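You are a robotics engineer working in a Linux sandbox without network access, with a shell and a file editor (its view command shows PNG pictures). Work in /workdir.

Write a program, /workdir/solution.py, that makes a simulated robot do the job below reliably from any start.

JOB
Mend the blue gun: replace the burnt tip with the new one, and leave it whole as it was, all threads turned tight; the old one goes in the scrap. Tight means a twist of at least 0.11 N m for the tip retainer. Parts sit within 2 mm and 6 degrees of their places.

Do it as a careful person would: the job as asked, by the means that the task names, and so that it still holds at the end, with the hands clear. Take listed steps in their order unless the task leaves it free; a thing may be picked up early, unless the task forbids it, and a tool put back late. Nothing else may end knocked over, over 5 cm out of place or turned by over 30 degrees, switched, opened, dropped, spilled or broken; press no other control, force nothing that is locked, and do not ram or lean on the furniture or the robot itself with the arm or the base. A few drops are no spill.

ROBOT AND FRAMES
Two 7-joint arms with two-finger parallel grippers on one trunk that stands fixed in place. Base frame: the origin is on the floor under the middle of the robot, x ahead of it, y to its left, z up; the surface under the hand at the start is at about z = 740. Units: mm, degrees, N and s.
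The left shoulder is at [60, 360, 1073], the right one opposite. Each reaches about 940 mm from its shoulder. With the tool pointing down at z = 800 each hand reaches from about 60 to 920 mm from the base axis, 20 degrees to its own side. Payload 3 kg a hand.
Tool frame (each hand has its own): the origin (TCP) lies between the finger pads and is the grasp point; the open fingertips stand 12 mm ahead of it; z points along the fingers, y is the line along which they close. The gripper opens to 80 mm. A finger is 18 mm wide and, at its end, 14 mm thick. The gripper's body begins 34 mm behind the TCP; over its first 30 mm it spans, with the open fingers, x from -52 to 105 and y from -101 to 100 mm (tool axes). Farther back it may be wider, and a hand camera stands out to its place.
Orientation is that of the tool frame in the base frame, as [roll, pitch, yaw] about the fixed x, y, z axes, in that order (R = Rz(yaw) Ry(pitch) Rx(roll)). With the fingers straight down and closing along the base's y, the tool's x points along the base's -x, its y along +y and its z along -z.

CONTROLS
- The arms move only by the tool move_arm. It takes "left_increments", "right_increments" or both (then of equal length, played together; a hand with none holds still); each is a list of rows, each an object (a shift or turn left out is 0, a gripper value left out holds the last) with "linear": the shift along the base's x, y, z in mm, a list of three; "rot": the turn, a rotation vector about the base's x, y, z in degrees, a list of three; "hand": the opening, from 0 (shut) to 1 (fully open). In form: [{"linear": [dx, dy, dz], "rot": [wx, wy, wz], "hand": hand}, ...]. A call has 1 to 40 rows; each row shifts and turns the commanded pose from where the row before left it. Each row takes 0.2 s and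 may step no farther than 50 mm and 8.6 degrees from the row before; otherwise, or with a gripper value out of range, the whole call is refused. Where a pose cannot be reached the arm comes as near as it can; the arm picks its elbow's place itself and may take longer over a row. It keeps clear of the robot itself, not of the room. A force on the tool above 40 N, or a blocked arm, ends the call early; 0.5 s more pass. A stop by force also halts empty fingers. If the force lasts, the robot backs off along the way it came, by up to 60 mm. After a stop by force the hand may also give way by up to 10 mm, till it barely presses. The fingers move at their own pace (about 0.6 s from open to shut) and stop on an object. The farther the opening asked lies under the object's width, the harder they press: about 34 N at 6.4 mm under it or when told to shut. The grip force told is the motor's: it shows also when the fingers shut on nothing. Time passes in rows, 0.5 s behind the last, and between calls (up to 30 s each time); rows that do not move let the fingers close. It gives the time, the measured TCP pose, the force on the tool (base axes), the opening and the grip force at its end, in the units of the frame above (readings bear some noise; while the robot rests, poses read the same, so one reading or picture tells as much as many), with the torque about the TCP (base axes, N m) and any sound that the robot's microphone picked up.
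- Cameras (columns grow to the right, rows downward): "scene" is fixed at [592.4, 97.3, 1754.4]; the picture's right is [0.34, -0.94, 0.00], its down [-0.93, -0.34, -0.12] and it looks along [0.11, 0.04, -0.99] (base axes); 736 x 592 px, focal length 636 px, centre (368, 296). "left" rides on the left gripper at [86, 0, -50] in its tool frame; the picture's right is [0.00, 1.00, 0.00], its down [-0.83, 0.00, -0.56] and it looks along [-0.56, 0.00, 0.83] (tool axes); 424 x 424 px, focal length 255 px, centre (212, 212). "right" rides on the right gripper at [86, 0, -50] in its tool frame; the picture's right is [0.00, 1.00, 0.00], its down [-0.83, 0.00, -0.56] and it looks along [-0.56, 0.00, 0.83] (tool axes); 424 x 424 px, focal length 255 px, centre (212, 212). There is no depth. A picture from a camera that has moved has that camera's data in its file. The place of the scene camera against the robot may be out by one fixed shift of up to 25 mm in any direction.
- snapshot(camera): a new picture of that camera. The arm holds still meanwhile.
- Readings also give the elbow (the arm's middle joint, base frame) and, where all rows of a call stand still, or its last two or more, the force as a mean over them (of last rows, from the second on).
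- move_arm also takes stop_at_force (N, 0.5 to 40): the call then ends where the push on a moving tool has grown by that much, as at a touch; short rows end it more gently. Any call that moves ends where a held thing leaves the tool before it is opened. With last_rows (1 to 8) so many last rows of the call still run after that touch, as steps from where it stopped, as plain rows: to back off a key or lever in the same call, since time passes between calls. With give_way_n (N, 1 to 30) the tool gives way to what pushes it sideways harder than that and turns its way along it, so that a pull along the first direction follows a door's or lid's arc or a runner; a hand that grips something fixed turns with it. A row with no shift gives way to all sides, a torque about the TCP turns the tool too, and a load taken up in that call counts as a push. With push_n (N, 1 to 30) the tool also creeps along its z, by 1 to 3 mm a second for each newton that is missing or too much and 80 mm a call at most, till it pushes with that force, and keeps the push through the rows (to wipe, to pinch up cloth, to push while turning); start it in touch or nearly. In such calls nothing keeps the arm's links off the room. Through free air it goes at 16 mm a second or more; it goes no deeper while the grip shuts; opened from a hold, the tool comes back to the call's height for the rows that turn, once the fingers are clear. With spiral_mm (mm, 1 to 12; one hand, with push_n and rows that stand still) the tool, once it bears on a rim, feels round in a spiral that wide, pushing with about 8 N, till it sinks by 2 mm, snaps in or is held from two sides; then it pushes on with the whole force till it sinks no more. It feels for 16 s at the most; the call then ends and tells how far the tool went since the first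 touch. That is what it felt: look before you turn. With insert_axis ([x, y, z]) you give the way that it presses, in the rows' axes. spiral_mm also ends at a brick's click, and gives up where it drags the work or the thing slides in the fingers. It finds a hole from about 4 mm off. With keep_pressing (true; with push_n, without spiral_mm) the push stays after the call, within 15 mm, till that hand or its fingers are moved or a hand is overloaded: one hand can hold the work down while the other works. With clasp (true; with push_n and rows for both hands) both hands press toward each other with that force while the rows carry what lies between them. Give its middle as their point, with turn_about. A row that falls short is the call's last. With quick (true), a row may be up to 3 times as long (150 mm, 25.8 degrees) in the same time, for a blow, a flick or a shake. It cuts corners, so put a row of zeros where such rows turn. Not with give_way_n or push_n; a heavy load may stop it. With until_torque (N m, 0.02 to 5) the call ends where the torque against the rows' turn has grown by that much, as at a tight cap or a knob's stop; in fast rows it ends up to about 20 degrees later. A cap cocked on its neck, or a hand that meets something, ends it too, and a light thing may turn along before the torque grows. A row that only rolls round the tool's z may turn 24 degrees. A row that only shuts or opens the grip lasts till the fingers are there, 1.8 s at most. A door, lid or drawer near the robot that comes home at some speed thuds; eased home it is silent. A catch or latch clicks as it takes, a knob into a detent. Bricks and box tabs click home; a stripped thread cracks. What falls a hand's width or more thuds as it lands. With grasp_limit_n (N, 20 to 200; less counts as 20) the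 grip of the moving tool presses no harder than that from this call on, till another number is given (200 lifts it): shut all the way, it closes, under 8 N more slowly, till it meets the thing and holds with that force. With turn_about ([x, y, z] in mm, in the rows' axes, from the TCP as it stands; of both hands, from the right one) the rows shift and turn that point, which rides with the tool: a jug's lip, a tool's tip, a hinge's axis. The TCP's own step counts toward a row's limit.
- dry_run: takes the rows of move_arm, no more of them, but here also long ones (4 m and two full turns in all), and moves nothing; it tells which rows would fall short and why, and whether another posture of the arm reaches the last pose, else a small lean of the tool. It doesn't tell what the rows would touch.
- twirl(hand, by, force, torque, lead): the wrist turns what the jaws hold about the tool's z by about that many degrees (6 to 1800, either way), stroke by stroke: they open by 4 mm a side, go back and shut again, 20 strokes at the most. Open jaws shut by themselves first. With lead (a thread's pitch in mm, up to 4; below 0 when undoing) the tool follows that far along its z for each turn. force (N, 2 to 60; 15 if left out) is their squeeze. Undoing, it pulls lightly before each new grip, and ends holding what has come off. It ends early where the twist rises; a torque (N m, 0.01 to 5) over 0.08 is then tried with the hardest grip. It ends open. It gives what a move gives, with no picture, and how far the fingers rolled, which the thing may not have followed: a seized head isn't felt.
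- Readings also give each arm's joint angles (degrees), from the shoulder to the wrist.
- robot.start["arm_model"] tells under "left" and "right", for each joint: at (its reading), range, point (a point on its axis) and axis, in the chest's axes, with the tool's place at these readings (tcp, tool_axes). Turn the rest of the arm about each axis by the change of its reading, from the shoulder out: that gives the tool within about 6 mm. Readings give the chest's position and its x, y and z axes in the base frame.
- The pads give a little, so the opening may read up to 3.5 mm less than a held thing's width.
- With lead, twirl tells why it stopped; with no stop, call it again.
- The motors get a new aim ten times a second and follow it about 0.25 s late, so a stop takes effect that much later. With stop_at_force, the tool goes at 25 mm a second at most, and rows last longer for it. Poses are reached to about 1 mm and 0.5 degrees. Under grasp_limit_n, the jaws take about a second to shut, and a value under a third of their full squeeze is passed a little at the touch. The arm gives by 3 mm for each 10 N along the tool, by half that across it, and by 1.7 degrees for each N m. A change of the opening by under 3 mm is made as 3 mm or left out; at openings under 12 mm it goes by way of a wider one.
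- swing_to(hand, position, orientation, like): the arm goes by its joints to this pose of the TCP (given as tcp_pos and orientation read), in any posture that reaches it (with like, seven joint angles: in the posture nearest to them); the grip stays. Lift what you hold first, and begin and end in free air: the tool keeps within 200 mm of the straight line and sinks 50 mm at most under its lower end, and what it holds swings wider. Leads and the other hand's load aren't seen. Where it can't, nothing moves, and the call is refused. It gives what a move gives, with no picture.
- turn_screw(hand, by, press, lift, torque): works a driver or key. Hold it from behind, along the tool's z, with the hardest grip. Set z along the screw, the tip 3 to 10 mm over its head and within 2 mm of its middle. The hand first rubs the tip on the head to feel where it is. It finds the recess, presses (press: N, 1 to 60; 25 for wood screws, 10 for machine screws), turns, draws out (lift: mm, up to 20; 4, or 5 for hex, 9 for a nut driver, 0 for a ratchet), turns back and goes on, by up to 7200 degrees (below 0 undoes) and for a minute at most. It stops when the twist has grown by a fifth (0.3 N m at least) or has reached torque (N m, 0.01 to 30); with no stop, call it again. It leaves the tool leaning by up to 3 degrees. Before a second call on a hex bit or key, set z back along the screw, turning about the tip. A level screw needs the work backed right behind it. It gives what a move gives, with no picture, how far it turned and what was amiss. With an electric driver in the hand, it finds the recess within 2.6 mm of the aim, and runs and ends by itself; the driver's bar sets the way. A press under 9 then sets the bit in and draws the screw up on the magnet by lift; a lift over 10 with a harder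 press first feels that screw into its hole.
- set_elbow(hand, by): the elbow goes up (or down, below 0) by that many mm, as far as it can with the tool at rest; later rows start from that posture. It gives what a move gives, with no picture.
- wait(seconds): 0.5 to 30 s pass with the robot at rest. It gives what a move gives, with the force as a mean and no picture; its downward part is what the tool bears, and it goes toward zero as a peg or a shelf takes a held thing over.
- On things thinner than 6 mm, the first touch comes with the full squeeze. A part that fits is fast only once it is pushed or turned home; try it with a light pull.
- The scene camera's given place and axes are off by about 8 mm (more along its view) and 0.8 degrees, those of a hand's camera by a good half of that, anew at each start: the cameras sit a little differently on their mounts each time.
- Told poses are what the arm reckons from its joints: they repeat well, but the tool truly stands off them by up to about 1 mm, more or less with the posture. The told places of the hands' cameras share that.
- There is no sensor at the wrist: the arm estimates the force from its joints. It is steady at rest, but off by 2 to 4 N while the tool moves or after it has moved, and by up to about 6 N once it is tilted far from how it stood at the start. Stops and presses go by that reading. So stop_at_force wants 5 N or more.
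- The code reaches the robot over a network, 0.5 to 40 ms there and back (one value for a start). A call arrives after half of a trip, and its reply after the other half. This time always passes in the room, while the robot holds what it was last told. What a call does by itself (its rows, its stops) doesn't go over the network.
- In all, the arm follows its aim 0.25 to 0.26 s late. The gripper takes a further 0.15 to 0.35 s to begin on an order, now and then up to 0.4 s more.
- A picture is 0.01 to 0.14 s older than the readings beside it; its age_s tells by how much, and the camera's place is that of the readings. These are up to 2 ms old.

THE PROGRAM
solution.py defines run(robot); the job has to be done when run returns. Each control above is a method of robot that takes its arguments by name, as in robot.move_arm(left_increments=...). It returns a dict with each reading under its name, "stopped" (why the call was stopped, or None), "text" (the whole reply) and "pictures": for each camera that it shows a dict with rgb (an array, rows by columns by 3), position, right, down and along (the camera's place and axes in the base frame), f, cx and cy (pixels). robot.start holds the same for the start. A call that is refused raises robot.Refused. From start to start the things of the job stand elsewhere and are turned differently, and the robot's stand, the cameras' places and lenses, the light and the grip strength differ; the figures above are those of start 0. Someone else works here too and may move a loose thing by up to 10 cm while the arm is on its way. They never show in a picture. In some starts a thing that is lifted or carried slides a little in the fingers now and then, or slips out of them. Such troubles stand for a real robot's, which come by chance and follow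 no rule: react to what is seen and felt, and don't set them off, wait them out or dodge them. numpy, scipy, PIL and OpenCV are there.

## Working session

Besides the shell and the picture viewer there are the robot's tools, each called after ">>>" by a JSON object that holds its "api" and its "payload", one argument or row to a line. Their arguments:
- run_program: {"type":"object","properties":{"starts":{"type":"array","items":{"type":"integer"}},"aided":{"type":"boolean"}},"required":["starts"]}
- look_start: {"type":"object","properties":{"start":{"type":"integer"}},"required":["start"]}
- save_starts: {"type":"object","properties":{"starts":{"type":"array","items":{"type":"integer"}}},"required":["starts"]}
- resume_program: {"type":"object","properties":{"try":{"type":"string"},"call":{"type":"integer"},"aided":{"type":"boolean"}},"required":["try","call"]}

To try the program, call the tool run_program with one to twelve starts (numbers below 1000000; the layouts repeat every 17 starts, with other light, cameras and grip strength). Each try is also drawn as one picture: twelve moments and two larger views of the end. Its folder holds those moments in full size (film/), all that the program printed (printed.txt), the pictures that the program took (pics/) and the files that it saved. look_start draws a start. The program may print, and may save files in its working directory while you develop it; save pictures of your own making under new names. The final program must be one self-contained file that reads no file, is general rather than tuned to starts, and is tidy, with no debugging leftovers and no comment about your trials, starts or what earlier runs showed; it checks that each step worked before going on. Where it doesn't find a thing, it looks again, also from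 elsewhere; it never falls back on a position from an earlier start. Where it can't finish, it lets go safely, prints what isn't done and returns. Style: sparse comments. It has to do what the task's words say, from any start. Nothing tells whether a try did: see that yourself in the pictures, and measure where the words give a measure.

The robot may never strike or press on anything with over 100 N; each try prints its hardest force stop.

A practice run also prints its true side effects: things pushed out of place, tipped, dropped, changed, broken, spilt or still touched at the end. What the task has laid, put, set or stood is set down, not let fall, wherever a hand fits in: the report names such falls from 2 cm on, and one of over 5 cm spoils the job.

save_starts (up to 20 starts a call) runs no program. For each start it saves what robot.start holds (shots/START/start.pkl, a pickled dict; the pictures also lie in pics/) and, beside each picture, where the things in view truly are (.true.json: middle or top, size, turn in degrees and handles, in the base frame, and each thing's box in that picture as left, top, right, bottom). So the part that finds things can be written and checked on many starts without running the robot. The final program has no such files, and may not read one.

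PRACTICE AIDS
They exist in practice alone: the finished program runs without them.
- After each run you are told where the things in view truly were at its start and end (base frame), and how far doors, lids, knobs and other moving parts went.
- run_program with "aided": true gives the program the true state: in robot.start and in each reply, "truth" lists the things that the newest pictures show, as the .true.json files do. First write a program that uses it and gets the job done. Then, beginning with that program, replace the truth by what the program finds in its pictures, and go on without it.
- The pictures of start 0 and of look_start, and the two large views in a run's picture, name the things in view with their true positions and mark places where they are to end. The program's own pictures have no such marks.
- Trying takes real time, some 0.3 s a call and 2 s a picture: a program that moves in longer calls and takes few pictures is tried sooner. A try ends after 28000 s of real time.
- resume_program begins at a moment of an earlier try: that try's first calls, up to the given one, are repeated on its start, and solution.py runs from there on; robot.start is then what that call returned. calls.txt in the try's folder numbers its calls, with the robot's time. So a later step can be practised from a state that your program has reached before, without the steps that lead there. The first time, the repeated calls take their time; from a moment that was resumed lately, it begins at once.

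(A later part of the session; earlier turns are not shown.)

```bash
cd /workdir; cat src/b_hand.py; cat src/z_dbg.py; cat mk.sh; cat drop.py; cat lg.py
```

```text
class Trouble(Exception):
    """A step did not work out."""


class Lost(Trouble):
    """A thing is nowhere to be seen."""


class Part:
    def __init__(self, name, outline, colour, width, grip, seat, place):
        self.name, self.outline, self.colour = name, outline, colour
        self.width = width  # the opening that holds it
        self.grip = grip  # from its foot up to where it is held
        self.seat = seat  # the height of its foot on the gun
        self.length = outline[-1][0]
        self.radius = max(r for _, r in outline)
        self.place = place  # "gun", "hand", "bench", "scrap" or None
        self.foot, self.axis = None, UP
        self.home = False  # back on the gun for good
        self.doubted = []  # places where it was looked for in vain
        self.barred = []  # grasps that did not work

    def shape(self, foot=None, axis=UP):
        return lathe(self.outline, self.foot, self.axis) if foot is None else lathe(self.outline, foot, axis)

    def profile(self):
        along = np.linspace(0, self.length, int(self.length / 4) + 2)
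        return along, np.interp(along, *np.transpose(self.outline))

    def cloud(self, foot, axis):
        return np.vstack([piece[::2] for piece in lathe(list(zip(*self.profile())), foot, axis)])

    def middle(self):
        return self.foot + self.axis * self.length / 2

    def standing(self):
        return abs(self.axis[2]) > 0.9

    def put(self, place, foot, axis=UP):
        self.place, self.foot, self.axis, self.home = place, foot, axis, False

    def landing(self, pitch):
        """For a hold that is upright at this pitch: by how many quarter turns it can be set down off upright, and at
        which pitch. What is missing to a rest, it tips by itself."""
        for quarters in (0, 1, -1, 2, -2):
            exact = pitch - 90 * quarters
            leeway = 28 if quarters % 2 or self.outline is RETAINER else 0
            if -20 - leeway <= exact <= 50 + leeway:
                return quarters, np.clip(exact, -20, 50)
        return 1, 0.0


class Pose:
    """A tool pose: fingers down, turned by yaw, then leant by a level rotation vector."""

    def __init__(self, p, yaw=0.0, lean=(0, 0, 0)):
        self.p, self.yaw, self.lean = np.array(p, float), float(yaw), np.array(lean, float)
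        self.R = turn(self.lean) @ turn(UP * yaw) @ DOWN

    def to(self, p):
        return Pose(p, self.yaw, self.lean)

    def moved(self, shift):
        return self.to(self.p + shift)

    def at_height(self, z):
        return self.to(at(self.p, z))

    def like(self, other):
        return np.linalg.norm(self.p - other.p) < 8 and np.linalg.norm(self.R - other.R) < 0.2

    def carry(self, points):
        return points @ self.R.T + self.p


def pitched(p, yaw, pitch):
    """A pose with the jaws level and the camera's side raised by pitch."""
    return Pose(p, yaw, pitch * heading(yaw + 90))


def between(start, goal, pace):
    sweep = np.hypot(goal.yaw - start.yaw, np.linalg.norm(goal.lean - start.lean))
    count = int(np.ceil(max(np.linalg.norm(goal.p - start.p) / pace, sweep / 7.5, 1)))
    ends = (start.p, goal.p), (start.yaw, goal.yaw), (start.lean, goal.lean)
    return [Pose(*(a + t * (b - a) for a, b in ends)) for t in np.linspace(0, 1, count + 1)]


def path(start, goal, pace):
    steps = between(start, goal, pace)
    return [{"linear": (b.p - a.p).tolist(),
             "rot": Rotation.from_matrix(b.R @ a.R.T).as_rotvec(degrees=True).round(4).tolist()}
            for a, b in zip(steps, steps[1:])]


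def upright_pitch(axis):
    """The pitch of the hand that turns an axis, given in tool axes, upward."""
    return np.degrees(np.arctan2(axis[0], -axis[2]))


def hand_boxes(opening):
    """Boxes round the fingers, gripper, camera and flange, in tool axes."""
    h = opening / 2
    boxes = [((-22, -101, -64), (22, 101, -34)), ((-33, -101, -100), (33, 101, -64)),
             ((-52, -20, -100), (-30, 20, -55)), ((68, -18, -85), (110, 18, -38)),
             ((-47, -88, -150), (47, 88, -100)), ((-56, -56, -260), (56, 56, -150))]
    for x, y0, y1, z0, z1 in ((9, 0, 14.5, -4, 11), (10, 8, 24, -14, -4), (11, 12, 40, -34, -14)):
        boxes += [((-x, h + y0, z0), (x, h + y1, z1)), ((-x, -h - y1, z0), (x, -h - y0, z1))]
    return np.array(boxes, float)


def lowest(pose, opening):
    """How far the hand reaches below its TCP."""
    return -(hand_boxes(opening) * pose.R[2]).min(1).sum(1).min()


def clearance(pose, opening, points):
    """The gap between the hand and the points, up to 25 mm."""
    q = (points - pose.p) @ pose.R
    q = q[(abs(q[:, 0] - 27) < 110) & (abs(q[:, 1]) < 127) & (q[:, 2] < 37)]
    gap = 25.0
    for low, high in hand_boxes(opening) if len(q) else ():
        outside = np.maximum(np.maximum(low - q, q - high), 0)
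        gap = min(gap, np.sqrt(np.square(outside).sum(1).min()))
    return gap


class Hand:
    def __init__(self, robot, readings, side):
        self.robot, self.readings, self.side = robot, readings, side
        self.sign = 1 if side == "left" else -1
        model = readings["arm_model"][side]
        self.shoulder = np.add(readings["chest position"], model["point"][0])
        self.roll_range = model["range"][6]
        self.load = None
        self.base, self.axis = np.zeros(3), -UP  # the load's foot and axis, in tool axes
        self.sure = True  # whether these are known well enough to fit the load
        self.resting = False
        self.aim = Pose(self.shoulder)
        self.aim = pose = self.pose
        picture = readings["pictures"][side]
        self.told = (pose.R.T @ (picture["position"] - pose.p),
                     pose.R.T @ np.array([picture["right"], picture["down"], picture["along"]]).T)
        self.shots, self.mount = [], self.told

    @property
    def opening(self):
        return min(self.readings[self.side + "_opening"], 80.0)

    @property
    def pose(self):
        p = np.array(self.readings[self.side + "_tcp_pos"], float)
        R = Rotation.from_euler("xyz", self.readings[self.side + "_orientation"], degrees=True).as_matrix()
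        axis = np.cross(-UP, R[:, 2])
        lean = axis / (np.linalg.norm(axis) + 1e-12) * np.degrees(np.arccos(np.clip(-R[2, 2], -1, 1)))
        yaw = bearing((turn(lean).T @ R @ DOWN)[:, 0])
        off = self.sign * (self.readings[self.side + "_joint angles"][6] - self.roll(Pose(p, yaw, lean)))
        if flat(lean) > 40:
            off = self.aim.yaw - yaw
        return Pose(p, yaw + 360 * round(off / 360), lean)

    @property
    def pitch(self):
        return upright_pitch(self.axis)

    def held(self, pose):
        return pose.carry(self.base), pose.R @ self.axis

    def hang(self, pose):
        """How far the hand and its load reach below the TCP."""
        load = np.vstack(self.load.shape(*self.held(pose)))[:, 2].min() if self.load else np.inf
        return max(lowest(pose, self.opening), pose.p[2] - load)

    def roll(self, pose):
        """About where the last joint stands at this pose."""
        return self.sign * (pose.yaw - bearing(pose.p - 207 * pose.R[:, 2] - self.shoulder))

    def slack(self, pose):
        """How much of the arm's reach is left at this pose."""
        flange = pose.p - 207 * pose.R[:, 2] - self.shoulder
        along = flange @ pose.R[:, 2]
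        return 719 - np.hypot(np.sqrt(flange @ flange - along ** 2) - 88, along)

    def reaches(self, pose, spare=12):
        return self.slack(pose) >= spare and self.roll_range[0] + 14 < self.roll(pose) < self.roll_range[1] - 14

    def gap(self, pose, opening, points):
        """The gap between hand or wrist and the points, up to 25 mm."""
        gap = clearance(pose, opening, points)
        if flat(pose.lean) > 20:
            z = pose.R[:, 2]
            inward = at(self.shoulder - pose.p, 0)
            wrist = pose.p - 207 * z + 88 * unit(inward - z * (inward @ z))
            gap = min(gap, np.linalg.norm(points - wrist, axis=1).min() - 65)
        return gap

    def within_reach(self, pose):
        while self.slack(pose) < 15:
            pose = pose.moved(5 * unit(at(self.shoulder - pose.p, 0)))
        return pose

    def call(self, control, **arguments):
        reply = getattr(self.robot, control)(**arguments)
        self.readings.update(reply)
        self.resting = False
        return reply

    def rows(self, rows, goal=None, **options):
        """Plays rows and keeps track of the commanded pose, which reads steadier than the measured one."""
        start, goal = self.aim, goal or self.aim
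        for first in range(0, len(rows), 40):
            reply = self.call("move_arm", **{self.side + "_increments": rows[first:first + 40]}, **options)
            if reply["stopped"]:
                break
        self.aim = goal
        now, way = self.pose, goal.p - start.p
        if reply["stopped"]:
            goal = goal.to(start.p + way * ((now.p - start.p) @ way) / (way @ way + 1e-9))
        off = now.p - goal.p
        goal = goal.moved(off if np.linalg.norm(off) > 2 else 0.3 * off)
        self.aim = goal if np.linalg.norm(now.R - goal.R) < 0.025 else now.to(goal.p)
        part = self.load
        if part and (self.opening < part.width - 3.5 or "left the" in (reply["stopped"] or "")):
            self.load = None
            part.put(None, at(now.p, TABLE))
            raise Trouble(f"the {part.name} slipped out of the fingers")
        return reply

    def can_follow(self, *goals):
        rows = [row for a, b in zip((self.aim, *goals), goals) for row in path(a, b, 48)]
        return len(rows) <= 40 and "short" not in self.robot.dry_run(**{self.side + "_increments": rows})["text"]

    def go(self, goal, pace=40, opening=None):
        rows = path(self.aim, goal, pace)
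        if opening is not None:
            rows[0]["hand"] = opening / 80
        stopped = self.rows(rows, goal)["stopped"]
        if stopped:
            raise Trouble(f"the {self.side} arm was stopped: {stopped}")

    def lower(self, goal):
        """Moves in among things, slowly enough to stop at a touch."""
        if self.feel(goal, 12, 5):
            raise Trouble(f"the {self.side} hand met something")

    def settle(self, goal):
        for limit in (0.8, 1.0, 2.5):
            if np.linalg.norm(goal.p - self.pose.p) < limit:
                return
            self.lower(goal)
        if np.linalg.norm(goal.p - self.pose.p) > limit:
            raise Trouble(f"the {self.side} arm falls short")

    def feel(self, goal, force, pace):
        """Moves slowly; tells whether the tool met something on the way."""
        return bool(self.rows(path(self.aim, goal, pace), goal, stop_at_force=force)["stopped"])

    def twirl(self, **arguments):
        reply = self.call("twirl", hand=self.side, **arguments)
        self.aim = self.pose
        return reply["fingers rolled"], reply["stopped"] or ""

    def open(self, opening):
        self.load = None
        self.rows([{"hand": min(opening / 80, 1.0)}, {}])

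    def shut_on(self, part, square=True):
        """Grips a part where it is known to be; tells whether it was there."""
        wide, pose = self.opening, self.aim
        self.rows([{"hand": 0.0}] + [{}] * 3)
        if not part.width - 3 < self.opening < min(wide - 1.5, part.width + 4.5 if square else 80):
            self.open(wide)
            return False
        axis, middle = part.axis @ pose.R, (part.middle() - pose.p) @ pose.R * [1, 0, 1]
        self.load, self.axis = part, unit(axis * [1, not square, 1])
        self.base = middle - self.axis * part.length / 2
        self.sure = square and abs(self.opening - part.width) < 1.8
        return True

    def look(self, picture=None):
        picture = picture or self.robot.snapshot(camera=self.side)["pictures"][self.side]
        if len(self.shots) < 4 and self.opening > 75:
            self.shots.append((picture, self.opening))
            self.mount = calibrate(self.shots, *self.told)
        pose = self.pose
        return View(picture, pose.carry(self.mount[0]), pose.R @ self.mount[1],
                    [pose.carry(piece) for piece in finger_shapes(self.opening)])


# ---------------- practice logging (not part of the final program)
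import pickle as _pk, sys as _sys
np.set_printoptions(precision=1, suppress=True, linewidth=220)
_LOG = [0]; _TRUTH = {}; _NOW = {}
_NAMES = {'nozzle': 'gas nozzle', 'retainer': 'tip retainer', 'burnt tip': 'burnt tip', 'new tip': 'new tip'}
def _who():
    f = _sys._getframe(2); names = []
    while f:
        n = f.f_code.co_name
        if n in Job.__dict__ and n not in ('run', 'work', 'travel', 'use', 'look_from', 'take', 'mount'): names.append(n)
        f = f.f_back
    return '/'.join(names[1::-1])
_call = Hand.call; _N = [0]
def _dcall(self, control, **a):
    r = _call(self, control, **a); _N[0] += 1
    s = self.side
    rows = a.get(s + '_increments')
    opt = ' '.join(f'{k[:6]}={v}' for k, v in a.items() if 'increments' not in k and k != 'hand')
    extra = [l for l in r['text'].split('\n') if not l.startswith(('left_', 'right_', 'chest', 'clock', 'left joints', 'right joints', 'hardest press', 'stops so far'))]
    extra = ['STOP' if 'changed by as much' in e else e[:130] for e in extra]
    P = self.pose
    print(f"#{_N[0]} {r['clock']:.0f}s {s[0].upper()} {_who()} n{len(rows or [])} {opt} p{P.p} y{P.yaw:.0f} l{P.lean[:2]} f{np.array(r[s + '_wrist_force']).round()} w{r[s + '_opening']} J{r[s + '_joint angles'][6]:.0f}", *extra)
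    if 'left the' in (r['stopped'] or '') or (self.load and self.opening < self.load.width - 3.5): self.look()
    return r
Hand.call = _dcall
_cf = Hand.can_follow
def _dcf(self, *g):
    r = _cf(self, *g); _N[0] += 1; print('   dry', round(g[-1].yaw), r); return r
Hand.can_follow = _dcf
_look = Hand.look
def _dlook(self, picture=None):
    truth = None
    if picture is None:
        r = self.robot.snapshot(camera=self.side); picture = r['pictures'][self.side]; truth = r.get('truth'); _N[0] += 1
    v = _look(self, picture); P = self.pose
    e = dict(picture, rgb=cv2.imencode('.png', picture['rgb'])[1], p=P.p, R=P.R, w=self.opening, name=_who(), truth=truth, mount=self.mount, side=self.side, t=self.readings['clock'], load=self.load and self.load.name, base=self.base, axis=self.axis)
    with open('log.pkl', 'ab') as f: _pk.dump(e, f)
    line = f"   PIC {_LOG[0]} {_who()}"; _LOG[0] += 1; _NOW.clear()
    for t in truth or []:
        if t['name'] in ('gas nozzle', 'tip retainer', 'burnt tip', 'new tip', 'scrap', 'tip holder'):
            now = (tuple(int(c) for c in t.get('centre', t.get('top'))), t.get('tilt')); _NOW[t['name']] = now
            if _TRUTH.get(t['name']) != now: line += f" | {t['name']} {now[0]} tilt {now[1]} yaw {t['yaw']:.0f}"
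            _TRUTH[t['name']] = now
    print(line)
    return v
Hand.look = _dlook
def _err(part, middle):
    t = _TRUTH.get(_NAMES[part.name])
    return f"{part.name} at {middle} err {middle - t[0] if t else None} true tilt {t and t[1]}"
def _wrap(name, show):
    f = getattr(Job, name)
    def g(self, *a, **k):
        r = f(self, *a, **k)
        print('   >>', name, show(self, a, r))
        return r
    setattr(Job, name, g)
def _hold(j, a, r):
    h = a[0]; foot, axis = h.held(h.pose)
    return f"base {h.base} pitch {h.pitch:.0f} sure {h.sure} " + _err(h.load, foot + axis * h.load.length / 2)
_wrap('survey', lambda j, a, r: f"{j.gun} {j.handle:.0f} tray {j.tray} tip {j.new.foot} {j.worker.side}")
_wrap('measure_gun', lambda j, a, r: f"{np.round(j.gun, 2).tolist()} {j.rise:.2f}")
_wrap('locate', lambda j, a, r: f"axis {a[1].axis.round(2).tolist()} " + _err(a[1], a[1].middle()))
_wrap('seen_on_gun', lambda j, a, r: f"{a[0].name} {r} {a[0].foot[2] - a[0].seat:.1f}")
_wrap('seen_in_tray', lambda j, a, r: r)
_wrap('check_hold', _hold)
_wrap('find', lambda j, a, r: _err(a[0], a[0].middle()))
_close = Job.close_on
def _dclose(self, hand, part, pose, opening, square):
    print(f"   >> grasp {hand.side} {part.name} p{pose.p} yaw {pose.yaw:.0f} pitch {pose.lean @ heading(pose.yaw + 90):.0f} open {opening:.0f} square {square}")
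    return _close(self, hand, part, pose, opening, square)
Job.close_on = _dclose
_wrap('plan_park', lambda j, a, r: f"p{r[0].p} yaw {r[0].yaw:.0f} lean {flat(r[0].lean):.0f} axis {r[2]}")
import builtins as _b
_FULL = open('full.txt', 'w')
def print(*a):
    s = ' '.join(map(str, a)); _FULL.write(s + '\n'); _FULL.flush()
    if s.startswith(('Trying', 'Stopping', 'The gun', 'While', 'DROP')): _b.print(s[:160])
#!/bin/bash
cd /workdir
cat src/a_vision.py src/b_hand.py src/c_job.py > final.py
if [ "$1" = "final" ]; then cp final.py solution.py; else cat final.py src/z_dbg.py $1 > solution.py; fi
python3 -m py_compile solution.py && python3 -m pyflakes final.py 2>/dev/null; wc -l solution.py

# ---------------- practice only: lets things go in mid carry, to rehearse the recovery
_go = Hand.go; _DROPS = {}; _RNG = []
_MOST = {'nozzle': 3, 'retainer': 3, 'burnt tip': 2, 'new tip': 3}
def _dgo(self, goal, pace=40, opening=None):
    if not _RNG: _RNG.append(np.random.default_rng(int(abs(self.readings['left_tcp_pos'][0] * 10 + self.readings['right_tcp_pos'][1] * 1000))))
    rng, part = _RNG[0], self.load
    if part and pace == 42 and flat(goal.p - self.aim.p) > 40 and _DROPS.get(part.name, 0) < _MOST[part.name] and rng.random() < 0.6:
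        _DROPS[part.name] = _DROPS.get(part.name, 0) + 1
        steps = between(self.aim, goal, 5); mid = steps[rng.integers(len(steps))]
        mid = Pose(mid.p + UP * 15, mid.yaw, mid.lean + rng.uniform(0, 14) * heading(rng.uniform(0, 360)))
        _go(self, mid, 42)
        end = mid.moved(rng.uniform(5, 60) * heading(rng.uniform(-130, 130)))
        rows = path(mid, end, np.linalg.norm(end.p - mid.p) / 2.9); rows[0]['hand'] = min(1, (self.opening + 30) / 80)
        self.load = None
        self.rows(rows + [{}] * 3, end)
        part.put(None, at(end.p, TABLE)); self.look()
        print(f'DROP {part.name} at {mid.p}')
        raise Trouble(f"the {part.name} was dropped for practice")
    return _go(self, goal, pace, opening)
Hand.go = _dgo
import pickle, numpy as np, cv2, sys
import importlib
import final as F
from mont import mont
np.set_printoptions(precision=2, suppress=True, linewidth=200)
def load(run):
    out=[]
    with open(f'runs/{run}/log.pkl','rb') as f:
        while True:
            try: e=pickle.load(f)
            except EOFError: break
            e['rgb']=cv2.imdecode(e['rgb'],1); out.append(e)
    return out
def view(e, mount=None):
    m=mount or e['mount']; carry=lambda q: q@e['R'].T+e['p']
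    return F.View(e, carry(m[0]), e['R']@m[1], [carry(q) for q in F.finger_shapes(e['w'])])
def truth(e,name):
    for t in e['truth'] or []:
        if t['name']==name: return t
def over(e,v,pieces,col=(0,255,0),sc=3,img=None):
    im=cv2.resize(e['rgb'],None,fx=sc,fy=sc,interpolation=cv2.INTER_CUBIC) if img is None else img
    for q in pieces:
        uv=v.project(q)*sc-0.5
        cv2.polylines(im,[cv2.convexHull(np.round(uv*16).astype(np.int32))],True,col,1,cv2.LINE_AA,4)
    return im
def crop(im,v,p,r=60,sc=3):
    u,w=(v.project(p)*sc).astype(int); r*=sc
    im=cv2.copyMakeBorder(im,r,r,r,r,cv2.BORDER_CONSTANT)
    u=np.clip(u,0,im.shape[1]-2*r); w=np.clip(w,0,im.shape[0]-2*r)
    return im[w:w+2*r,u:u+2*r]
```

```bash
cd /workdir; head -c 29000 src/c_job.py
```

```text
HOVER = 930.0
STUD = 856.0
PLATE = 8.0
TWIST = 0.2
POKES = [[np.zeros(3)]] + [[r * heading(a) for a in angles] for r, angles in (
    (1.6, (0, 180, 60, 240, 120, 300)), (3.1, (0, 180, 30, 210, 150, 330, 90, 270)))]


def block(xs, ys, zs):
    return corners(*(np.linspace(a, b, int((b - a) / 7) + 2) for a, b in (xs, ys, zs)))


def column(foot, radius, top):
    return np.vstack([piece for z in np.linspace(foot[2], top, int((top - foot[2]) / 12) + 2)[1:]
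                      for piece in lathe([(-6, radius), (0, radius)], at(foot, z))])


def cheapest(options):
    return min(options, key=lambda option: option[0], default=(np.inf, None))


# The gun's neck, handle, trigger, clamp and hose, along and across its handle, above the bench.
GUN_BODY = [((-10, 60), (-12, 12), (8, 45)), ((60, 205), (-18, 18), (8, 46)), ((70, 125), (-10, 10), (46, 62)),
            ((130, 145), (-23, 23), (8, 53)), ((205, 280), (-11, 11), (0, 40))]
GUN_PLATE = ((-28, 168), (-35, 35), (PLATE - 6, PLATE))


class Job:
    def __init__(self, robot):
        self.robot, self.readings = robot, dict(robot.start)
        self.hands = [Hand(robot, self.readings, side) for side in ("left", "right")]
        self.nozzle = Part("nozzle", NOZZLE, "copper", 31.9, 46, 818, "gun")
        self.retainer = Part("retainer", RETAINER, "brass", 20.8, 14.5, 847, "gun")
        self.old = Part("burnt tip", TIP, "burnt", 9.2, 33, 848, "gun")
        self.new = Part("new tip", TIP, "copper", 9.2, 28, 848, None)
        self.parts = [self.nozzle, self.retainer, self.old, self.new]
        self.gun = self.handle = self.tray = self.worker = None
        self.rise = 0.0  # how much higher the worker sees the gun than it is taken to be
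        self.overview = []

    # The room

    def from_gun(self, points):
        return points @ turn(UP * self.handle).T + at(self.gun, TABLE)

    def gun_shape(self):
        stem = lathe([(30, 10), (62, 10), (62, 16), (90, 16), (90, 8), (116, 8)], at(self.gun, TABLE))
        return [self.from_gun(corners(*box)) for box in GUN_BODY] + stem

    def obstacles(self, apart=()):
        """Points on the gun, the parts, the tray and the leaning sheet behind them."""
        sheet = block((0, 0), (-400, 400), (0, 200))
        sheet[:, 0] = 0.55 * sheet[:, 2] + max(self.tray[0] + 50, self.gun[0] + 200)
        clouds = [self.from_gun(block(*box)) for box in GUN_BODY + [GUN_PLATE]]
        clouds += [sheet + [0, self.gun[1], TABLE], column(at(self.gun, 790), 17, 835), column(at(self.gun, 835), 8, STUD)]
        clouds += [part.cloud(part.foot, part.axis) for part in self.parts
                   if part not in apart and part.place in ("gun", "bench")]
        return np.vstack(clouds if "tray" in apart else clouds + [self.tray_walls()])

    def tray_walls(self):
        box = block((-47, 47), (-37, 37), (TABLE + 4, TABLE + TRAY[2]))
        return box[(abs(box[:, 0]) > 46) | (abs(box[:, 1]) > 36)] @ turn(UP * self.tray[2]).T + at(self.tray, 0)

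    def in_tray(self, points, margin=0):
        return (abs((points - at(self.tray, 0)) @ turn(UP * self.tray[2]))[..., :2] < TRAY[:2] / 2 - margin).all(-1)

    def on_plate(self, points, margin=0):
        local = ((points - self.gun) @ turn(UP * self.handle))[..., :2]
        low, high = np.transpose(GUN_PLATE[:2])
        return ((local > low - margin) & (local < high + margin)).all(-1)

    def ground(self, points):
        return TABLE + PLATE * self.on_plate(points) + 4 * self.in_tray(points)

    def bed(self, part):
        """Rests a loose part on the bench, plate or tray under it, unless it is seen to be on something higher."""
        middle = part.middle()
        if part.standing():
            height, axis = self.ground(middle) + part.length / 2, part.axis
        else:
            along, radius = part.profile()
            along, level = along - part.length / 2, unit(at(part.axis, 0))
            under = self.ground(middle + along[:, None] * level) + radius
            slopes = np.linspace(-0.5, 0.5, 101)
            heights = (under - slopes[:, None] * along).max(1)
            height, axis = heights.min(), unit(level + UP * slopes[heights.argmin()])
        if middle[2] < height + 6:
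            part.put("bench", at(middle, height) - axis * part.length / 2, axis)

    def use(self, hand):
        """Makes room for this hand."""
        self.retire(self.hands[hand is self.hands[0]])
        return hand

    def retire(self, hand):
        if not hand.resting:
            self.travel(hand, Pose(hand.shoulder + [380, hand.sign * 130, 10]), None if hand.load else 80)
            hand.resting = True

    def safe_height(self, hand, start, goal):
        hang = max(hand.hang(pose) for pose in between(start, goal, np.inf))
        return self.nozzle.seat + self.nozzle.length + 15 + hang

    def travel(self, hand, goal, opening=None):
        """Up, across above everything on the bench, and down."""
        now = hand.aim
        safe = self.safe_height(hand, now, goal)
        if flat(goal.p - now.p) > 4 or abs(goal.yaw - now.yaw) + flat(goal.lean - now.lean) > 4:
            if now.p[2] < safe - 3:
                hand.go(now.at_height(safe), 25)
            hand.go(goal.at_height(max(safe, goal.p[2])), 42, opening)
        else:
            hand.go(goal.at_height(max(min(safe, now.p[2]), goal.p[2])), 25, opening)
        if hand.aim.p[2] > goal.p[2] + 1:
            hand.lower(goal)

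    def look_from(self, hand, p, yaw):
        self.travel(hand, hand.within_reach(Pose(p, yaw)), 80)
        hand.rows([{}])
        return hand.look()

    def lookouts(self, centre):
        """Views of the bench, from near the centre first."""
        for dx, dy, yaw in ((-70, 0, 0), (0, 0, 70), (0, 0, -70), (-200, 0, 0), (60, 0, 180), (-90, 220, 0),
                            (-90, 420, 0), (-90, -220, 0), (-90, -420, 0)):
            p = at(centre, 1020) + [dx, dy, 0]
            free = [hand for hand in self.hands if not hand.load]
            hand = self.use(min(free, key=lambda h: flat(p - h.shoulder) + 120 * h.resting))
            if not hand.reaches(Pose(p, yaw), -999):
                yaw -= 360 * np.sign(yaw)
            if hand.reaches(Pose(p, yaw), -999):
                yield self.look_from(hand, p, yaw)

    # Finding things

    def survey(self):
        first = [hand.look(self.robot.start["pictures"][hand.side]) for hand in self.hands]
        ahead = np.mean([hand.aim.p for hand in self.hands], 0) + [150, 0, 0]
        views = itertools.chain(first, self.lookouts(ahead))
        found = next(filter(None, (spot_gun(view, self.nozzle.seat) for view in views)), None)
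        if found is None:
            raise Lost("the gun was not found")
        self.gun, self.handle = found
        for hand in sorted(self.hands, key=lambda h: -h.sign * (self.gun[1] - h.aim.p[1])):
            self.overview.append(self.look_from(hand, at(self.gun, 1040) + [-130, hand.sign * 170 - 40, 0], 0))
        for part in self.parts[:3]:
            part.foot = at(self.gun, part.seat)
        self.find_tray(self.gun + [100, 0, 0], self.overview)
        self.find(self.new, self.gun, self.overview)
        self.worker = max(self.hands, key=self.merit)

    def merit(self, hand):
        slack = hand.slack(Pose(at(self.gun, 880)))
        if slack < 15:
            return slack - 100
        return (min(slack, 60) / 100 + hand.reaches(Pose(self.new.foot + UP * self.new.grip))
                + (self.plan_scrap(hand)[0] < 50))

    def find_tray(self, near, views=()):
        looks = self.lookouts(near)
        score, tray = max((spot_tray(view) for view in views), key=lambda option: option[0], default=(0, None))
        while score < 0.84:
            view = next(looks, None)
            if view is None:
                raise Lost("the scrap tray was not found")
            score, tray = spot_tray(view)
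        self.tray = tray

    def apart(self, view, part):
        """The view without the gun and the parts on it."""
        shapes = [other.shape() for other in self.parts if other is not part and other.place == "gun"]
        return view.without(sum(shapes, self.gun_shape()), 1)

    def sighting(self, views, part, near, within, shunned=()):
        """The likeliest place of the part in these views, other known things aside: (middle, long direction)."""
        others = [other.middle() for other in self.parts if other is not part and other.place == "bench"]
        others = np.array(others + list(shunned) + [at(self.gun, STUD)])
        return cheapest([(flat(middle - near) / 1000 - score, (middle, angle))
                         for view in views for score, middle, angle in spot_part(self.apart(view, part), part)
                         if flat(middle - near) < within
                         and np.linalg.norm(view.project(others) - view.project(middle), axis=1).min() > 9])[1]

    def find(self, part, near, views=()):
        """Looks about for a part whose place is not known."""
        lookalikes = [middle for view in self.overview for _, middle, _ in spot_part(view, part)
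                      if part is not self.new and flat(middle - self.new.middle()) > 30]
        seen = list(views)
        found = self.sighting(seen, part, near, 400, lookalikes + part.doubted)
        looks = self.lookouts(near)
        while found is None and (view := next(looks, None)):
            seen.append(view)
            found = self.sighting([view], part, near, 600, lookalikes + part.doubted)
        found = found or self.sighting(seen, part, near, 600, lookalikes)
        if found is None:
            raise Lost(f"the {part.name} was not found")
        part.put("bench", at(found[0], TABLE))

    def trace(self, part):
        """Finds a part that got away: on the gun, in the tray or on the bench."""
        near = part.foot
        if flat(near - self.gun) < 45 and self.seen_on_gun(part):
            return
        if part is self.old and flat(near - self.tray) < 200 and self.seen_in_tray():
            return
        self.find(part, near)

    def locate(self, hand, part):
        """Measures a loose part from two sides. Gives the views."""
        views, sights = [], []
        for yaw in (-80 * hand.sign, 0, 60 * hand.sign, -140 * hand.sign, -200 * hand.sign):
            if not hand.reaches(Pose(part.middle(), yaw), -999):
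                continue
            view = self.apart(self.look_from(hand, at(part.middle(), HOVER), yaw), part)
            sight = self.sighting([view], part, part.middle(), 150)
            if sight is None:
                continue
            if flat(sight[0] - part.middle()) > 30:
                part.put("bench", at(sight[0], TABLE))
                raise Trouble(f"the {part.name} is not where it was")
            views.append(view)
            sights.append(sight)
            if len(views) > 1:
                score, foot, axis = rest_fits(views, part, sights[0][0], sights[0][1] + np.arange(0, 360, 45))[0]
                if score > 0.62:
                    self.note_rest(part, foot, axis, views)
                    return views
        part.doubted.append(part.middle())
        part.place = None
        raise Trouble(f"the {part.name} is not seen where it was")

    def note_rest(self, part, foot, axis, views):
        before = part.axis
        part.put("bench", foot, axis)
        if part is self.retainer and (bore_is_up(views, part) if part.standing() else axis @ before < 0):
            part.put("bench", foot + axis * part.length, -axis)
        self.bed(part)
        if part is not self.nozzle and self.nozzle.place == "bench":
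            sight = self.sighting(views, self.nozzle, self.nozzle.middle(), 130)
            if sight and flat(sight[0] - self.nozzle.middle()) > 25:
                self.nozzle.put("bench", at(sight[0], TABLE))

    def measure_gun(self):
        hand = self.use(self.worker)
        for _ in range(3):
            views = [self.look_from(hand, at(self.gun, HOVER + 5), yaw) for yaw in (-80 * hand.sign, 0)]
            foot, score = fit(views, "copper", self.nozzle.shape, self.gun)
            moved, self.gun, self.rise = flat(foot - self.gun), at(foot, self.nozzle.seat), foot[2] - self.nozzle.seat
            if score > 0.75 and moved < 8:
                for part in self.parts[:3]:
                    part.foot = at(self.gun, part.seat)
                return
        raise Trouble("the nozzle is not seen clearly")

    def seen_on_gun(self, part):
        """Looks whether the part is on the gun, and notes how high it sits."""
        hand, seat = self.use(self.worker), at(self.gun, part.seat + self.rise)
        for yaw in (0, -80 * hand.sign):
            view = self.look_from(hand, at(self.gun, HOVER + 5), yaw)
            if part is self.retainer:
                nose = lathe([(0, 4), (8, 3)], at(self.gun, self.new.seat + self.new.length - 9 + self.rise))
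                if self.new.home and view.share("copper", nose) < 0.4:
                    self.new.put(None, at(self.gun, TABLE))
                view = view.without(lathe([(-10, 6.5), (10, 6.5), (10, 5), (44, 5)], seat), 0)
            x, score = max((fit([view], part.colour, lambda x: part.shape(seat + x), UP * guess, (0.1, 0.1, 99))
                            for guess in (0, 9)), key=lambda option: option[1])
            if score > 0.6 and -4 < x[2] < 30:
                part.put("gun", at(self.gun, part.seat + x[2]))
                return True
        part.put(None, at(self.gun, TABLE))
        return False

    def seen_in_tray(self):
        hand = self.use(min(self.hands, key=lambda h: flat(self.tray - h.shoulder) + 200 * h.resting))
        for yaw in (0, -80 * hand.sign, 60 * hand.sign):
            view = self.look_from(hand, at(self.tray, HOVER + 20), yaw)
            score, tray = spot_tray(view)
            self.tray = tray if score > 0.84 else self.tray
            rim = corners((-44, 44), (-34, 34), [TABLE + TRAY[2]]) @ turn(UP * self.tray[2]).T + at(self.tray, 0)
            inside = view.covered([rim], 0) & view.open
            if score > 0.7 and view.area(view.colour["burnt"][inside].sum(), at(self.tray, TABLE)) > 90:
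                self.old.put("scrap", at(self.tray, TABLE))
                return True
        self.old.put(None, at(self.tray, TABLE))
        return False

    def check_hold(self, hand):
        """Sees how far the held part has slid in the fingers. Gives the view, with that part masked."""
        part, view, pose = hand.load, hand.look(), hand.pose
        slides = np.array([-hand.axis, np.cross(hand.axis, [0, 1, 0])])
        x, score = max((fit([view], part.colour, lambda x: part.shape(pose.carry(hand.base + x @ slides), pose.R @ hand.axis),
                            [guess, 0], (99, 1.5)) for guess in (0, 9)), key=lambda option: option[1])
        if score > 0.7 and hand.sure:
            hand.base = hand.base + (x * (abs(x) > (2.5, 3.5))) @ slides
            hand.sure = abs(x[1]) <= 3.5
        return view.without(part.shape(*hand.held(pose)), 6)

    # Taking

    def take(self, part, wanted):
        """Gets the part into a hand, the wanted one if it reaches. Gives the hand that has it."""
        if part.place == "gun":
            self.take_off(part)
        elif part.place == "bench":
            points = self.obstacles([part])
            hand = min(self.hands, key=lambda h: min(self.plan_grasp(h, wanted, part, points)[0],
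                                                     999 - h.slack(Pose(part.foot))))
            self.pick_up(self.use(hand), wanted, part)
        return self.use(next(hand for hand in self.hands if hand.load is part))

    def lower_round(self, hand, pose, leeway):
        """Brings the open fingers down round a part; tells whether they got there."""
        if hand.feel(pose, 9, 5) and hand.pose.p[2] > pose.p[2] + 2.5:
            hand.go(hand.aim.moved(UP * 3))
            hand.feel(pose, 12, 2)
        return hand.pose.p[2] < pose.p[2] + leeway

    def grip_on_gun(self, part):
        hand, pose = self.use(self.worker), Pose(part.foot + UP * part.grip)
        above = pose.at_height(max(912, part.foot[2] + part.length + 18))
        self.travel(hand, above, part.width + 20)
        hand.settle(above)
        if not (self.lower_round(hand, pose, 2.5) and hand.shut_on(part)):
            part.put(None, at(self.gun, TABLE))
            raise Trouble(f"the fingers missed the {part.name}")
        return hand

    def take_off(self, part):
        hand = self.grip_on_gun(part)
        part.home = False
        if part is self.retainer:
            self.unscrew(hand)
        start = hand.aim
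        top = STUD if part.outline is TIP else self.old.seat + self.old.length
        clear = start.at_height(top + 6 + hand.hang(start))
        hand.go(start.moved(UP * 26), 2.5)
        if hand.pose.p[2] < start.p[2] + 20 or (clear.p[2] > hand.aim.p[2] and hand.feel(clear, 15, 4)):
            hand.open(part.width + 20)
            part.put(None, at(self.gun, TABLE))
            raise Trouble(f"the {part.name} does not come off")
        part.place = "hand"

    def unscrew(self, hand):
        part, hand.load = hand.load, None
        for _ in range(5):
            stopped = hand.twirl(by=-1400, force=34, lead=-1.0, torque=0.8)[1]
            if "come off" in stopped and abs(hand.opening - part.width) < 1.8:
                hand.load = part
                return
        part.put(None, at(self.gun, TABLE))
        raise Trouble("the retainer does not come off")

    def fit_for_use(self, part, pitch, sure):
        """Whether a hold lets the hand take the part to where it belongs."""
        return part is self.old or (sure and -62 < pitch < 72 and (part is not self.retainer or abs(pitch) < 32))

    def lies_flat(self, part):
        return part is not self.retainer and abs(part.axis[2]) < 0.1

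    def grasps(self, part, wanted):
        """Ways to take a loose part, those that leave the least to do first: (cost, point, yaw, pitch, square)."""
        if part.standing():
            low = part.middle()[2] - part.length / 2
            points = [(higher, at(part.foot, low + part.grip - 4 + higher)) for higher in (0, 7)]
            yaws = [(yaw, 0) for yaw in range(-210, 211, 15)]
        else:
            points = [(40 * abs(shift), part.foot + part.axis * (part.grip - 4 + shift * part.length))
                      for shift in (0, -0.2, 0.15)]
            yaws = [(bearing(part.axis) + skew + half, abs(skew))
                    for skew in (0, 25, -25, 50, -50, 88) for half in range(-360, 361, 180)]
        options = []
        for (yaw, skew), pitch in itertools.product(yaws, (0, 15, -15, 30, 45)):
            upright = upright_pitch(part.axis @ pitched(UP, yaw, pitch).R)
            if wanted and not skew and self.fit_for_use(part, upright, part.standing() or self.lies_flat(part)):
                to_do = 0.3 * max(abs(upright) - 45, 0) * (part is not self.old)
            else:
                to_do = 45 + 30 * abs(part.landing(upright)[0]) + (20 + skew / 10) * (skew > 0)
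            cost = to_do + (1.0 if part.standing() else 0.3) * abs(pitch) + abs(yaw) / 30
            options += [(cost + off, point, yaw, pitch, not skew) for off, point in points]
        yield from sorted(options, key=lambda option: option[0])

        # In a tight place: any hold, also off to one side, so that a closing finger rakes the part out.
        places = [(0.5, 0)] if part.standing() else [(0.5, 0), (0.28, 5), (0.72, 5), (0.1, 10), (0.9, 10)]
        rakes = np.linspace(-1, 1, 5) * (37 - part.radius)
        yield from sorted(((150 + off + abs(rake) / 2 + abs(pitch) / 5 + abs(yaw) / 30,
                            part.foot + part.axis * part.length * along + rake * heading(yaw + 90), yaw, pitch, False)
                           for (along, off), rake, yaw, pitch in itertools.product(
                               places, rakes, range(-210, 211, 15), (0, 15, -20, 30, 50))), key=lambda option: option[0])

    def plan_grasp(self, hand, wanted, part, points, most=np.inf):
        """The handiest way to take a loose part from above: (cost, (pose, opening, square))."""
        own = part.cloud(part.foot, part.axis)
        points = points[np.linalg.norm((points - part.middle())[:, :2], axis=1) < 320]
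        best = (most, None)
        for plain, point, yaw, pitch, square in self.grasps(part, hand is wanted):
            if plain > best[0]:
                break
            pose = pitched(point, yaw, pitch)
            pose = pose.moved(-4 * pose.R[:, 2])
            if not hand.reaches(pose, 5):
                continue
            between_pads = own[abs((own - point) @ heading(yaw)) < 7, 2]
            for opening in np.unique(np.minimum(part.width + np.array((9, 16) if square else (16, 32, 80)), 80)):
                under = pose.carry(corners((-9, 9), np.linspace(-1, 1, 7) * (opening / 2 + 15), [11]))
                floor = max(between_pads.min(), self.ground(under).max()) + 1.2
                grasp = pose.at_height(max(pose.p[2], floor + lowest(pose, opening)))
                shallow = max(floor + 2 - between_pads.mean(), 0)
                inner = clearance(grasp, opening, own)
                if shallow > part.width / 2 or inner < 1.5 or any(grasp.like(bad) for bad in part.barred):
                    continue
                outer = hand.gap(grasp, opening, points)
                if outer > 0.5 and all(clearance(grasp, w, points) > 0.5 for w in np.arange(part.width, opening, 24)):
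                    cost = plain + 10 * shallow + 2 * max(6.5 - inner, 0) + 2 * max(12 - outer, 0) + 4 * max(4 - outer, 0)
                    best = cheapest([best, (cost, (grasp, opening, square))])
        return best

    def surroundings(self, views, part):
        """The known obstacles, and whatever else is seen to lie near the part."""
        points, taken, _ = clutter(views, part.middle(), 120, part.shape())
        loose = points[taken & ~self.on_plate(points, 14) & ~self.in_tray(points, -8)]
        return np.vstack([self.obstacles([part]), loose + UP * 8, loose + UP * 22])

    def pick_up(self, hand, wanted, part):
        points = self.surroundings(self.locate(hand, part), part)
        for _ in range(8):
            plan = self.plan_grasp(hand, wanted, part, points)[1] or self.plan_grasp(hand, wanted, part, self.obstacles([part]))[1]
            if plan is None:
                break
            pose, opening, square = plan
            part.barred.append(pose)
            if hand.can_follow(pose.at_height(HOVER), pose):
                return self.close_on(hand, part, pose, opening, square)
        raise Trouble(f"the {part.name} is out of reach")

    def close_on(self, hand, part, pose, opening, square):
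        above = pose.at_height(np.vstack(part.shape())[:, 2].max() + 14 + lowest(pose, opening))
        self.travel(hand, above, opening)
        hand.settle(above)
        view = self.apart(hand.look(), part)
        if view.shows(part.cloud(part.foot, part.axis)).mean() > 0.6 and len(part.barred) < 4:
            shift, score = fit([view], part.colour, lambda x: part.shape(part.foot + at(x, 0), part.axis), [0, 0])
            if score < 0.4 or flat(shift) > 6:
                raise Trouble(f"the {part.name} is not where it was")
        if not (self.lower_round(hand, pose, 7) and hand.shut_on(part, square)):
            raise Trouble(f"the fingers missed the {part.name}")
        hand.sure &= part.standing() or self.lies_flat(part)
        if hand.feel(hand.aim.moved(UP * 12), 14, 3):
            hand.open(opening)
            raise Trouble(f"the {part.name} is caught on something")
        part.place, part.barred = "hand", []

    # Putting down

    def free_spots(self, part, taker, extra):
        """Bare places for a part, the handiest first, clear of the bench's edge and of all that is still to be fetched."""
        points, taken, seen = clutter(self.overview, self.gun, 320)
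        for view in extra:
            _, now_taken, now_seen = clutter([view], self.gun, 320)
            taken = np.where(now_seen, now_taken, taken)
        side = int(round(np.sqrt(len(points))))
        room = 4 * cv2.distanceTransform((seen & ~taken).reshape(side, side).astype(np.uint8), cv2.DIST_L2, 5).ravel()
        points, room = points[room > 36], room[room > 36]
        far = np.linalg.norm((points - taker.shoulder)[:, :2], axis=1)
        cost = np.linalg.norm(points - at(self.gun, TABLE), axis=1) + 4 * np.maximum(58 - room, 0)
        cost += 3 * np.maximum(points[:, 0].min(initial=999) + 100 - points[:, 0], 0) + 3 * np.maximum(far - 700, 0)
        for other in self.parts:
            if other is not part and other.place == "bench":
                apart = 150 if self.nozzle in (part, other) else 80
                cost += 8 * np.maximum(apart - np.linalg.norm(points - at(other.middle(), TABLE), axis=1), 0)
        spots = []
        for point in points[np.argsort(cost)]:
            if all(flat(point - spot) > 20 for spot in spots) and len(spots) < 40:
                spots.append(point)
        return spots

    def plan_park(self, hand, taker, extra):
        """A pose that rests the held part on the bench, handy for the hand that takes it next, and its axis there."""
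        part, points, laid = hand.load, self.obstacles([hand.load]), copy.copy(hand.load)
        quarters, pitch = part.landing(hand.pitch)
        best = (np.inf, None)
        for rank, spot in enumerate(self.free_spots(part, taker, extra)):
            for yaw in (0, 30, -30, 60, -60, 90, -90, 120, -120, 150, -150, 180, -180):
                pose = pitched(np.zeros(3), yaw, pitch)
                pose = pose.to(at(spot - pose.carry(hand.base + hand.axis * part.length / 2), TABLE + hand.hang(pose)))
                cost = 3 * rank + abs(yaw) / 30
                if cost < best[0] and hand.reaches(pose, 15) and hand.gap(pose, hand.opening + 20, points) > 15:
                    axis = pitched(spot, yaw, hand.pitch - 90 * quarters).R @ hand.axis
                    laid.put("bench", spot - axis * part.length / 2, axis)
                    self.bed(laid)
                    cost += self.plan_grasp(taker, taker, laid, points, 140)[0]
                    best = cheapest([best, (cost, (pose, laid.foot, laid.axis))])
        if best[1] is None:
            raise Trouble(f"there is no free place for the {part.name}")
        return best[1]

    def park(self, hand, taker=None):
        part, extra = hand.load, []
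        for _ in range(4):
            pose, foot, axis = self.plan_park(hand, taker or hand, extra)
            self.travel(hand, pose.at_height(max(self.safe_height(hand, pose, pose), pose.p[2] + 165)))
            extra.append(self.check_hold(hand))
            if clutter(extra[-1:], foot + axis * part.length / 2, 24)[1].sum() < 8:
                break
        pose = pose.at_height(TABLE + hand.hang(pose))
        hand.lower(pose.moved(UP * 18))
        hand.feel(pose.moved(-UP * 12), 6, 1.5)
        if hand.pose.p[2] > pose.p[2] + 3:
            hand.feel(pose.moved(-UP * 12), 8, 1.5)
        hand.open(hand.opening + 20)
        part.put("bench", foot, axis)
        hand.go(hand.aim.moved(UP * 50), 15)

    def plan_scrap(self, hand):
        """The plainest pose that brings the burnt tip to the tray's floor, leaning out if need be: (cost, pose)."""
        held = hand.load is self.old
        tip = np.vstack(self.old.shape(*((hand.base, hand.axis) if held else (UP * self.old.grip, -UP))))
        opening = 12 + (hand.opening if held else self.old.width)
        points = self.obstacles([part for part in self.parts if part.place == "gun"] + ["tray"])
        walls = self.tray_walls()
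        out = bearing(at(self.tray, 0) - hand.shoulder)
        best = (np.inf, None)
        for high, lean, swing, roll in itertools.product((0, 4, 8, 14), range(0, 36, 5), (0, -20, 20),
                                                         range(-180, 100, 15)):
            plain = 5 * high + 0.6 * lean + abs(swing) / 10 + abs(roll) / 40
            if plain > best[0] or (swing and not lean):
                continue
            pose = Pose(np.zeros(3), out + hand.sign * roll, -lean * heading(out + swing + 90))
            shape = pose.carry(tip)
            low = shape[shape[:, 2] < shape[:, 2].min() + 8].mean(0)
            height = TABLE + 4 + high - shape[:, 2].min()
            if height - lowest(pose, opening) < TABLE + 4:
                continue
            for far, aside in itertools.product((6, 0, -7, -14), (0, -10, 10)):
                pose = pose.to(at(self.tray - low + heading(out) * far + heading(out + 90) * aside, height))
                cost = plain + (6 - far) / 3 + abs(aside) / 5
                if cost < best[0] and hand.reaches(pose, 9) and self.in_tray(pose.carry(tip), 4).all():
                    inside = clearance(pose, opening, walls)
                    outside = clearance(pose, opening, points) if inside > 4 else 0
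                    cost += 2 * max(9 - inside, 0) + 2 * max(16 - o
```

```bash
cd /workdir; tail -c +29001 src/c_job.py
```

```text
utside, 0)
                    if outside > 8:
                        best = cheapest([best, (cost, pose)])
        return best

    def scrap(self, hand, pose):
        self.travel(hand, pose.at_height(self.safe_height(hand, pose, pose)))
        score, tray = spot_tray(self.check_hold(hand))
        if score < 0.8:
            self.find_tray(self.tray)
            raise Trouble("the scrap tray is not seen where it was")
        moved, self.tray = flat(tray - self.tray), tray
        pose = self.plan_scrap(hand)[1]
        if moved > 8 or pose is None:
            raise Trouble("the scrap tray has moved")
        self.travel(hand, pose.moved(UP * 20))
        if hand.feel(pose, 6, 2) and hand.pose.p[2] > pose.p[2] + 12 and hand.feel(pose, 8, 2):
            raise Trouble("the fingers met something above the tray's floor")
        hand.open(hand.opening + 12)
        if not self.seen_in_tray():
            raise Trouble("the burnt tip is not seen in the tray")

    # Building up

    def gun_pose(self, hand):
        """A way to turn the hand at the gun so that its load is upright."""
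        if abs(hand.pitch) < 8:
            return pitched(self.gun, 0, hand.pitch)
        out, points = bearing(self.gun - hand.shoulder), self.obstacles([hand.load])
        for swing in (0, 20, -20, 40, -40, 60, 80):
            pose = pitched(self.gun, out + hand.sign * (swing - 180 * (hand.pitch > 0)), hand.pitch)
            pose = pose.to(at(self.gun, hand.load.seat) - pose.R @ hand.base)
            above = pose.at_height(self.safe_height(hand, hand.aim, pose))
            if hand.aim.p[2] < above.p[2] - 3:
                hand.go(hand.aim.at_height(above.p[2]), 25)
            if hand.gap(pose, 80, points) > 4 and hand.can_follow(above, pose):
                return pose
        self.park(hand)
        raise Trouble("the gun cannot be reached with that hold")

    def set_on(self, hand, rest, leeway):
        """Lowers the held part along the gun's axis till its foot rests at about that height, and lets go."""
        part, pose = hand.load, self.gun_pose(hand)
        top = STUD if part is self.new else self.new.seat + self.new.length

        def foot_at(z, aside=0):
            return pose.to(at(self.gun, z) + aside - pose.R @ hand.base)

        for pokes in POKES:
            self.travel(hand, foot_at(top + 25, 30 * pose.R[:, 1] * hand.sign))
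            self.check_hold(hand)
            if not hand.sure or -hand.base @ hand.axis > part.length + 1:
                break
            hand.lower(foot_at(top + 16))
            clear = top + 5
            for aside in pokes:
                hand.lower(foot_at(clear, aside))
                hand.settle(foot_at(clear, aside))
                if clear < rest + 20 or not hand.feel(foot_at(rest + 10, aside), 8, 3):
                    hand.feel(foot_at(rest - 6, aside), 6, 1.5)
                foot = hand.held(hand.pose)[0][2]
                if foot < rest + leeway:
                    hand.open(part.width + 20)
                    part.put("gun", at(self.gun, foot))
                    return
                clear = foot + 3
                hand.go(foot_at(clear, aside))
            hand.go(foot_at(top + 25, aside), 5)
        self.park(hand)
        raise Trouble(f"the {part.name} does not go on")

    def mount(self, part, rest, leeway):
        """Brings the part nearer to resting on the gun; tells whether it is there."""
        if part.place != "gun":
            hand = self.take(part, self.worker)
            if hand is not self.worker or not self.fit_for_use(part, hand.pitch, hand.sure):
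                self.park(hand, self.worker)
                return False
            self.set_on(hand, rest, leeway)
            if not self.seen_on_gun(part):
                raise Trouble(f"the {part.name} is not on the gun")
        return True

    def seat_tip(self, part):
        if self.mount(part, part.seat, 2.5):
            if part.foot[2] > part.seat + 3:
                self.take_off(part)
                raise Trouble("the new tip is not seated")
            part.home = True

    def screw_on(self, part):
        if not self.mount(part, part.seat + 3, 8.5) or not self.new.home:
            return
        part.foot = at(self.gun, part.seat + 3)
        hand = self.grip_on_gun(part)
        hand.load = None
        turned = stops = 0
        while turned < 3000 and stops < 4:
            rolled, stopped = hand.twirl(by=90 if stops else 1400, force=25, lead=1.0, torque=TWIST)
            turned += abs(rolled)
            stops += bool(stopped) or abs(rolled) < 45
            if "rose" in stopped and stops > 1 and abs(rolled) < 40 and turned > 600:
                hand.open(part.width + 20)
                part.home = self.seen_on_gun(part) and part.foot[2] < part.seat + 2.5
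                break
        if not part.home:
            if part.place == "gun":
                self.take_off(part)
            raise Trouble("the retainer does not tighten")

    def click_on(self, part):
        if not self.mount(part, part.seat + 10, 4):
            return
        hand = self.grip_on_gun(part)
        for _ in range(3):
            reply = hand.rows([{}] * 12, push_n=30)
            if "snap" in reply["text"] or hand.held(hand.pose)[0][2] < part.seat + 0.5:
                break
        hand.open(part.width + 20)
        part.home = self.seen_on_gun(part) and part.foot[2] < part.seat + 2
        if not part.home:
            raise Trouble("the nozzle is not home")

    # The job

    def set_aside(self, part):
        self.park(self.take(part, self.worker), self.worker)

    def discard(self, part):
        wanted = min(self.hands, key=lambda h: min(self.plan_scrap(h)[0], 200) + 40 * (h is not self.worker))
        hand = self.take(part, wanted)
        pose = self.plan_scrap(hand)[1] if hand is wanted else None
        if pose is None:
            self.park(hand, wanted)
        else:
            self.scrap(hand, pose)

    def to_do(self):
        """What is left of the job, from how things stand: (words, step, part)."""
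        steps = [(f"find the {part.name}", self.trace, part) for part in self.parts if part.place is None]
        if not self.new.home:
            steps += [(f"set the {part.name} aside", self.set_aside, part)
                      for part in (self.nozzle, self.retainer) if part.place != "bench"]
        if self.old.place != "scrap":
            steps.append(("put the burnt tip in the scrap", self.discard, self.old))
        return steps + [step for step in (("seat the new tip", self.seat_tip, self.new),
                                          ("screw the retainer tight", self.screw_on, self.retainer),
                                          ("click the nozzle on", self.click_on, self.nozzle)) if not step[2].home]

    def work(self):
        """Does the next step till none is left; one that fails is begun afresh from what is seen."""
        tries = dict.fromkeys(self.parts, 0)
        while steps := self.to_do():
            _, step, part = steps[0]
            tries[part] += 1
            if tries[part] > 30:
                raise Trouble(f"the {part.name} could not be brought to its place")
            try:
                step(part)
            except Lost:
                raise
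            except Trouble as trouble:
                print(f"Trying again: {trouble}.")

    def run(self):
        try:
            self.survey()
            self.measure_gun()
            self.work()
            print("The gun is mended.")
        except (Trouble, self.robot.Refused) as trouble:
            print(f"Stopping: {trouble}. Not done: " + ", ".join(step[0] for step in self.to_do()) + ".")
        self.leave()

    def leave(self):
        for hand in self.hands:
            for action in ((self.park,) if hand.load else ()) + (self.retire,):
                try:
                    action(hand)
                except (Trouble, self.robot.Refused) as trouble:
                    print(f"While clearing the hands: {trouble}.")


def run(robot):
    Job(robot).run()
```

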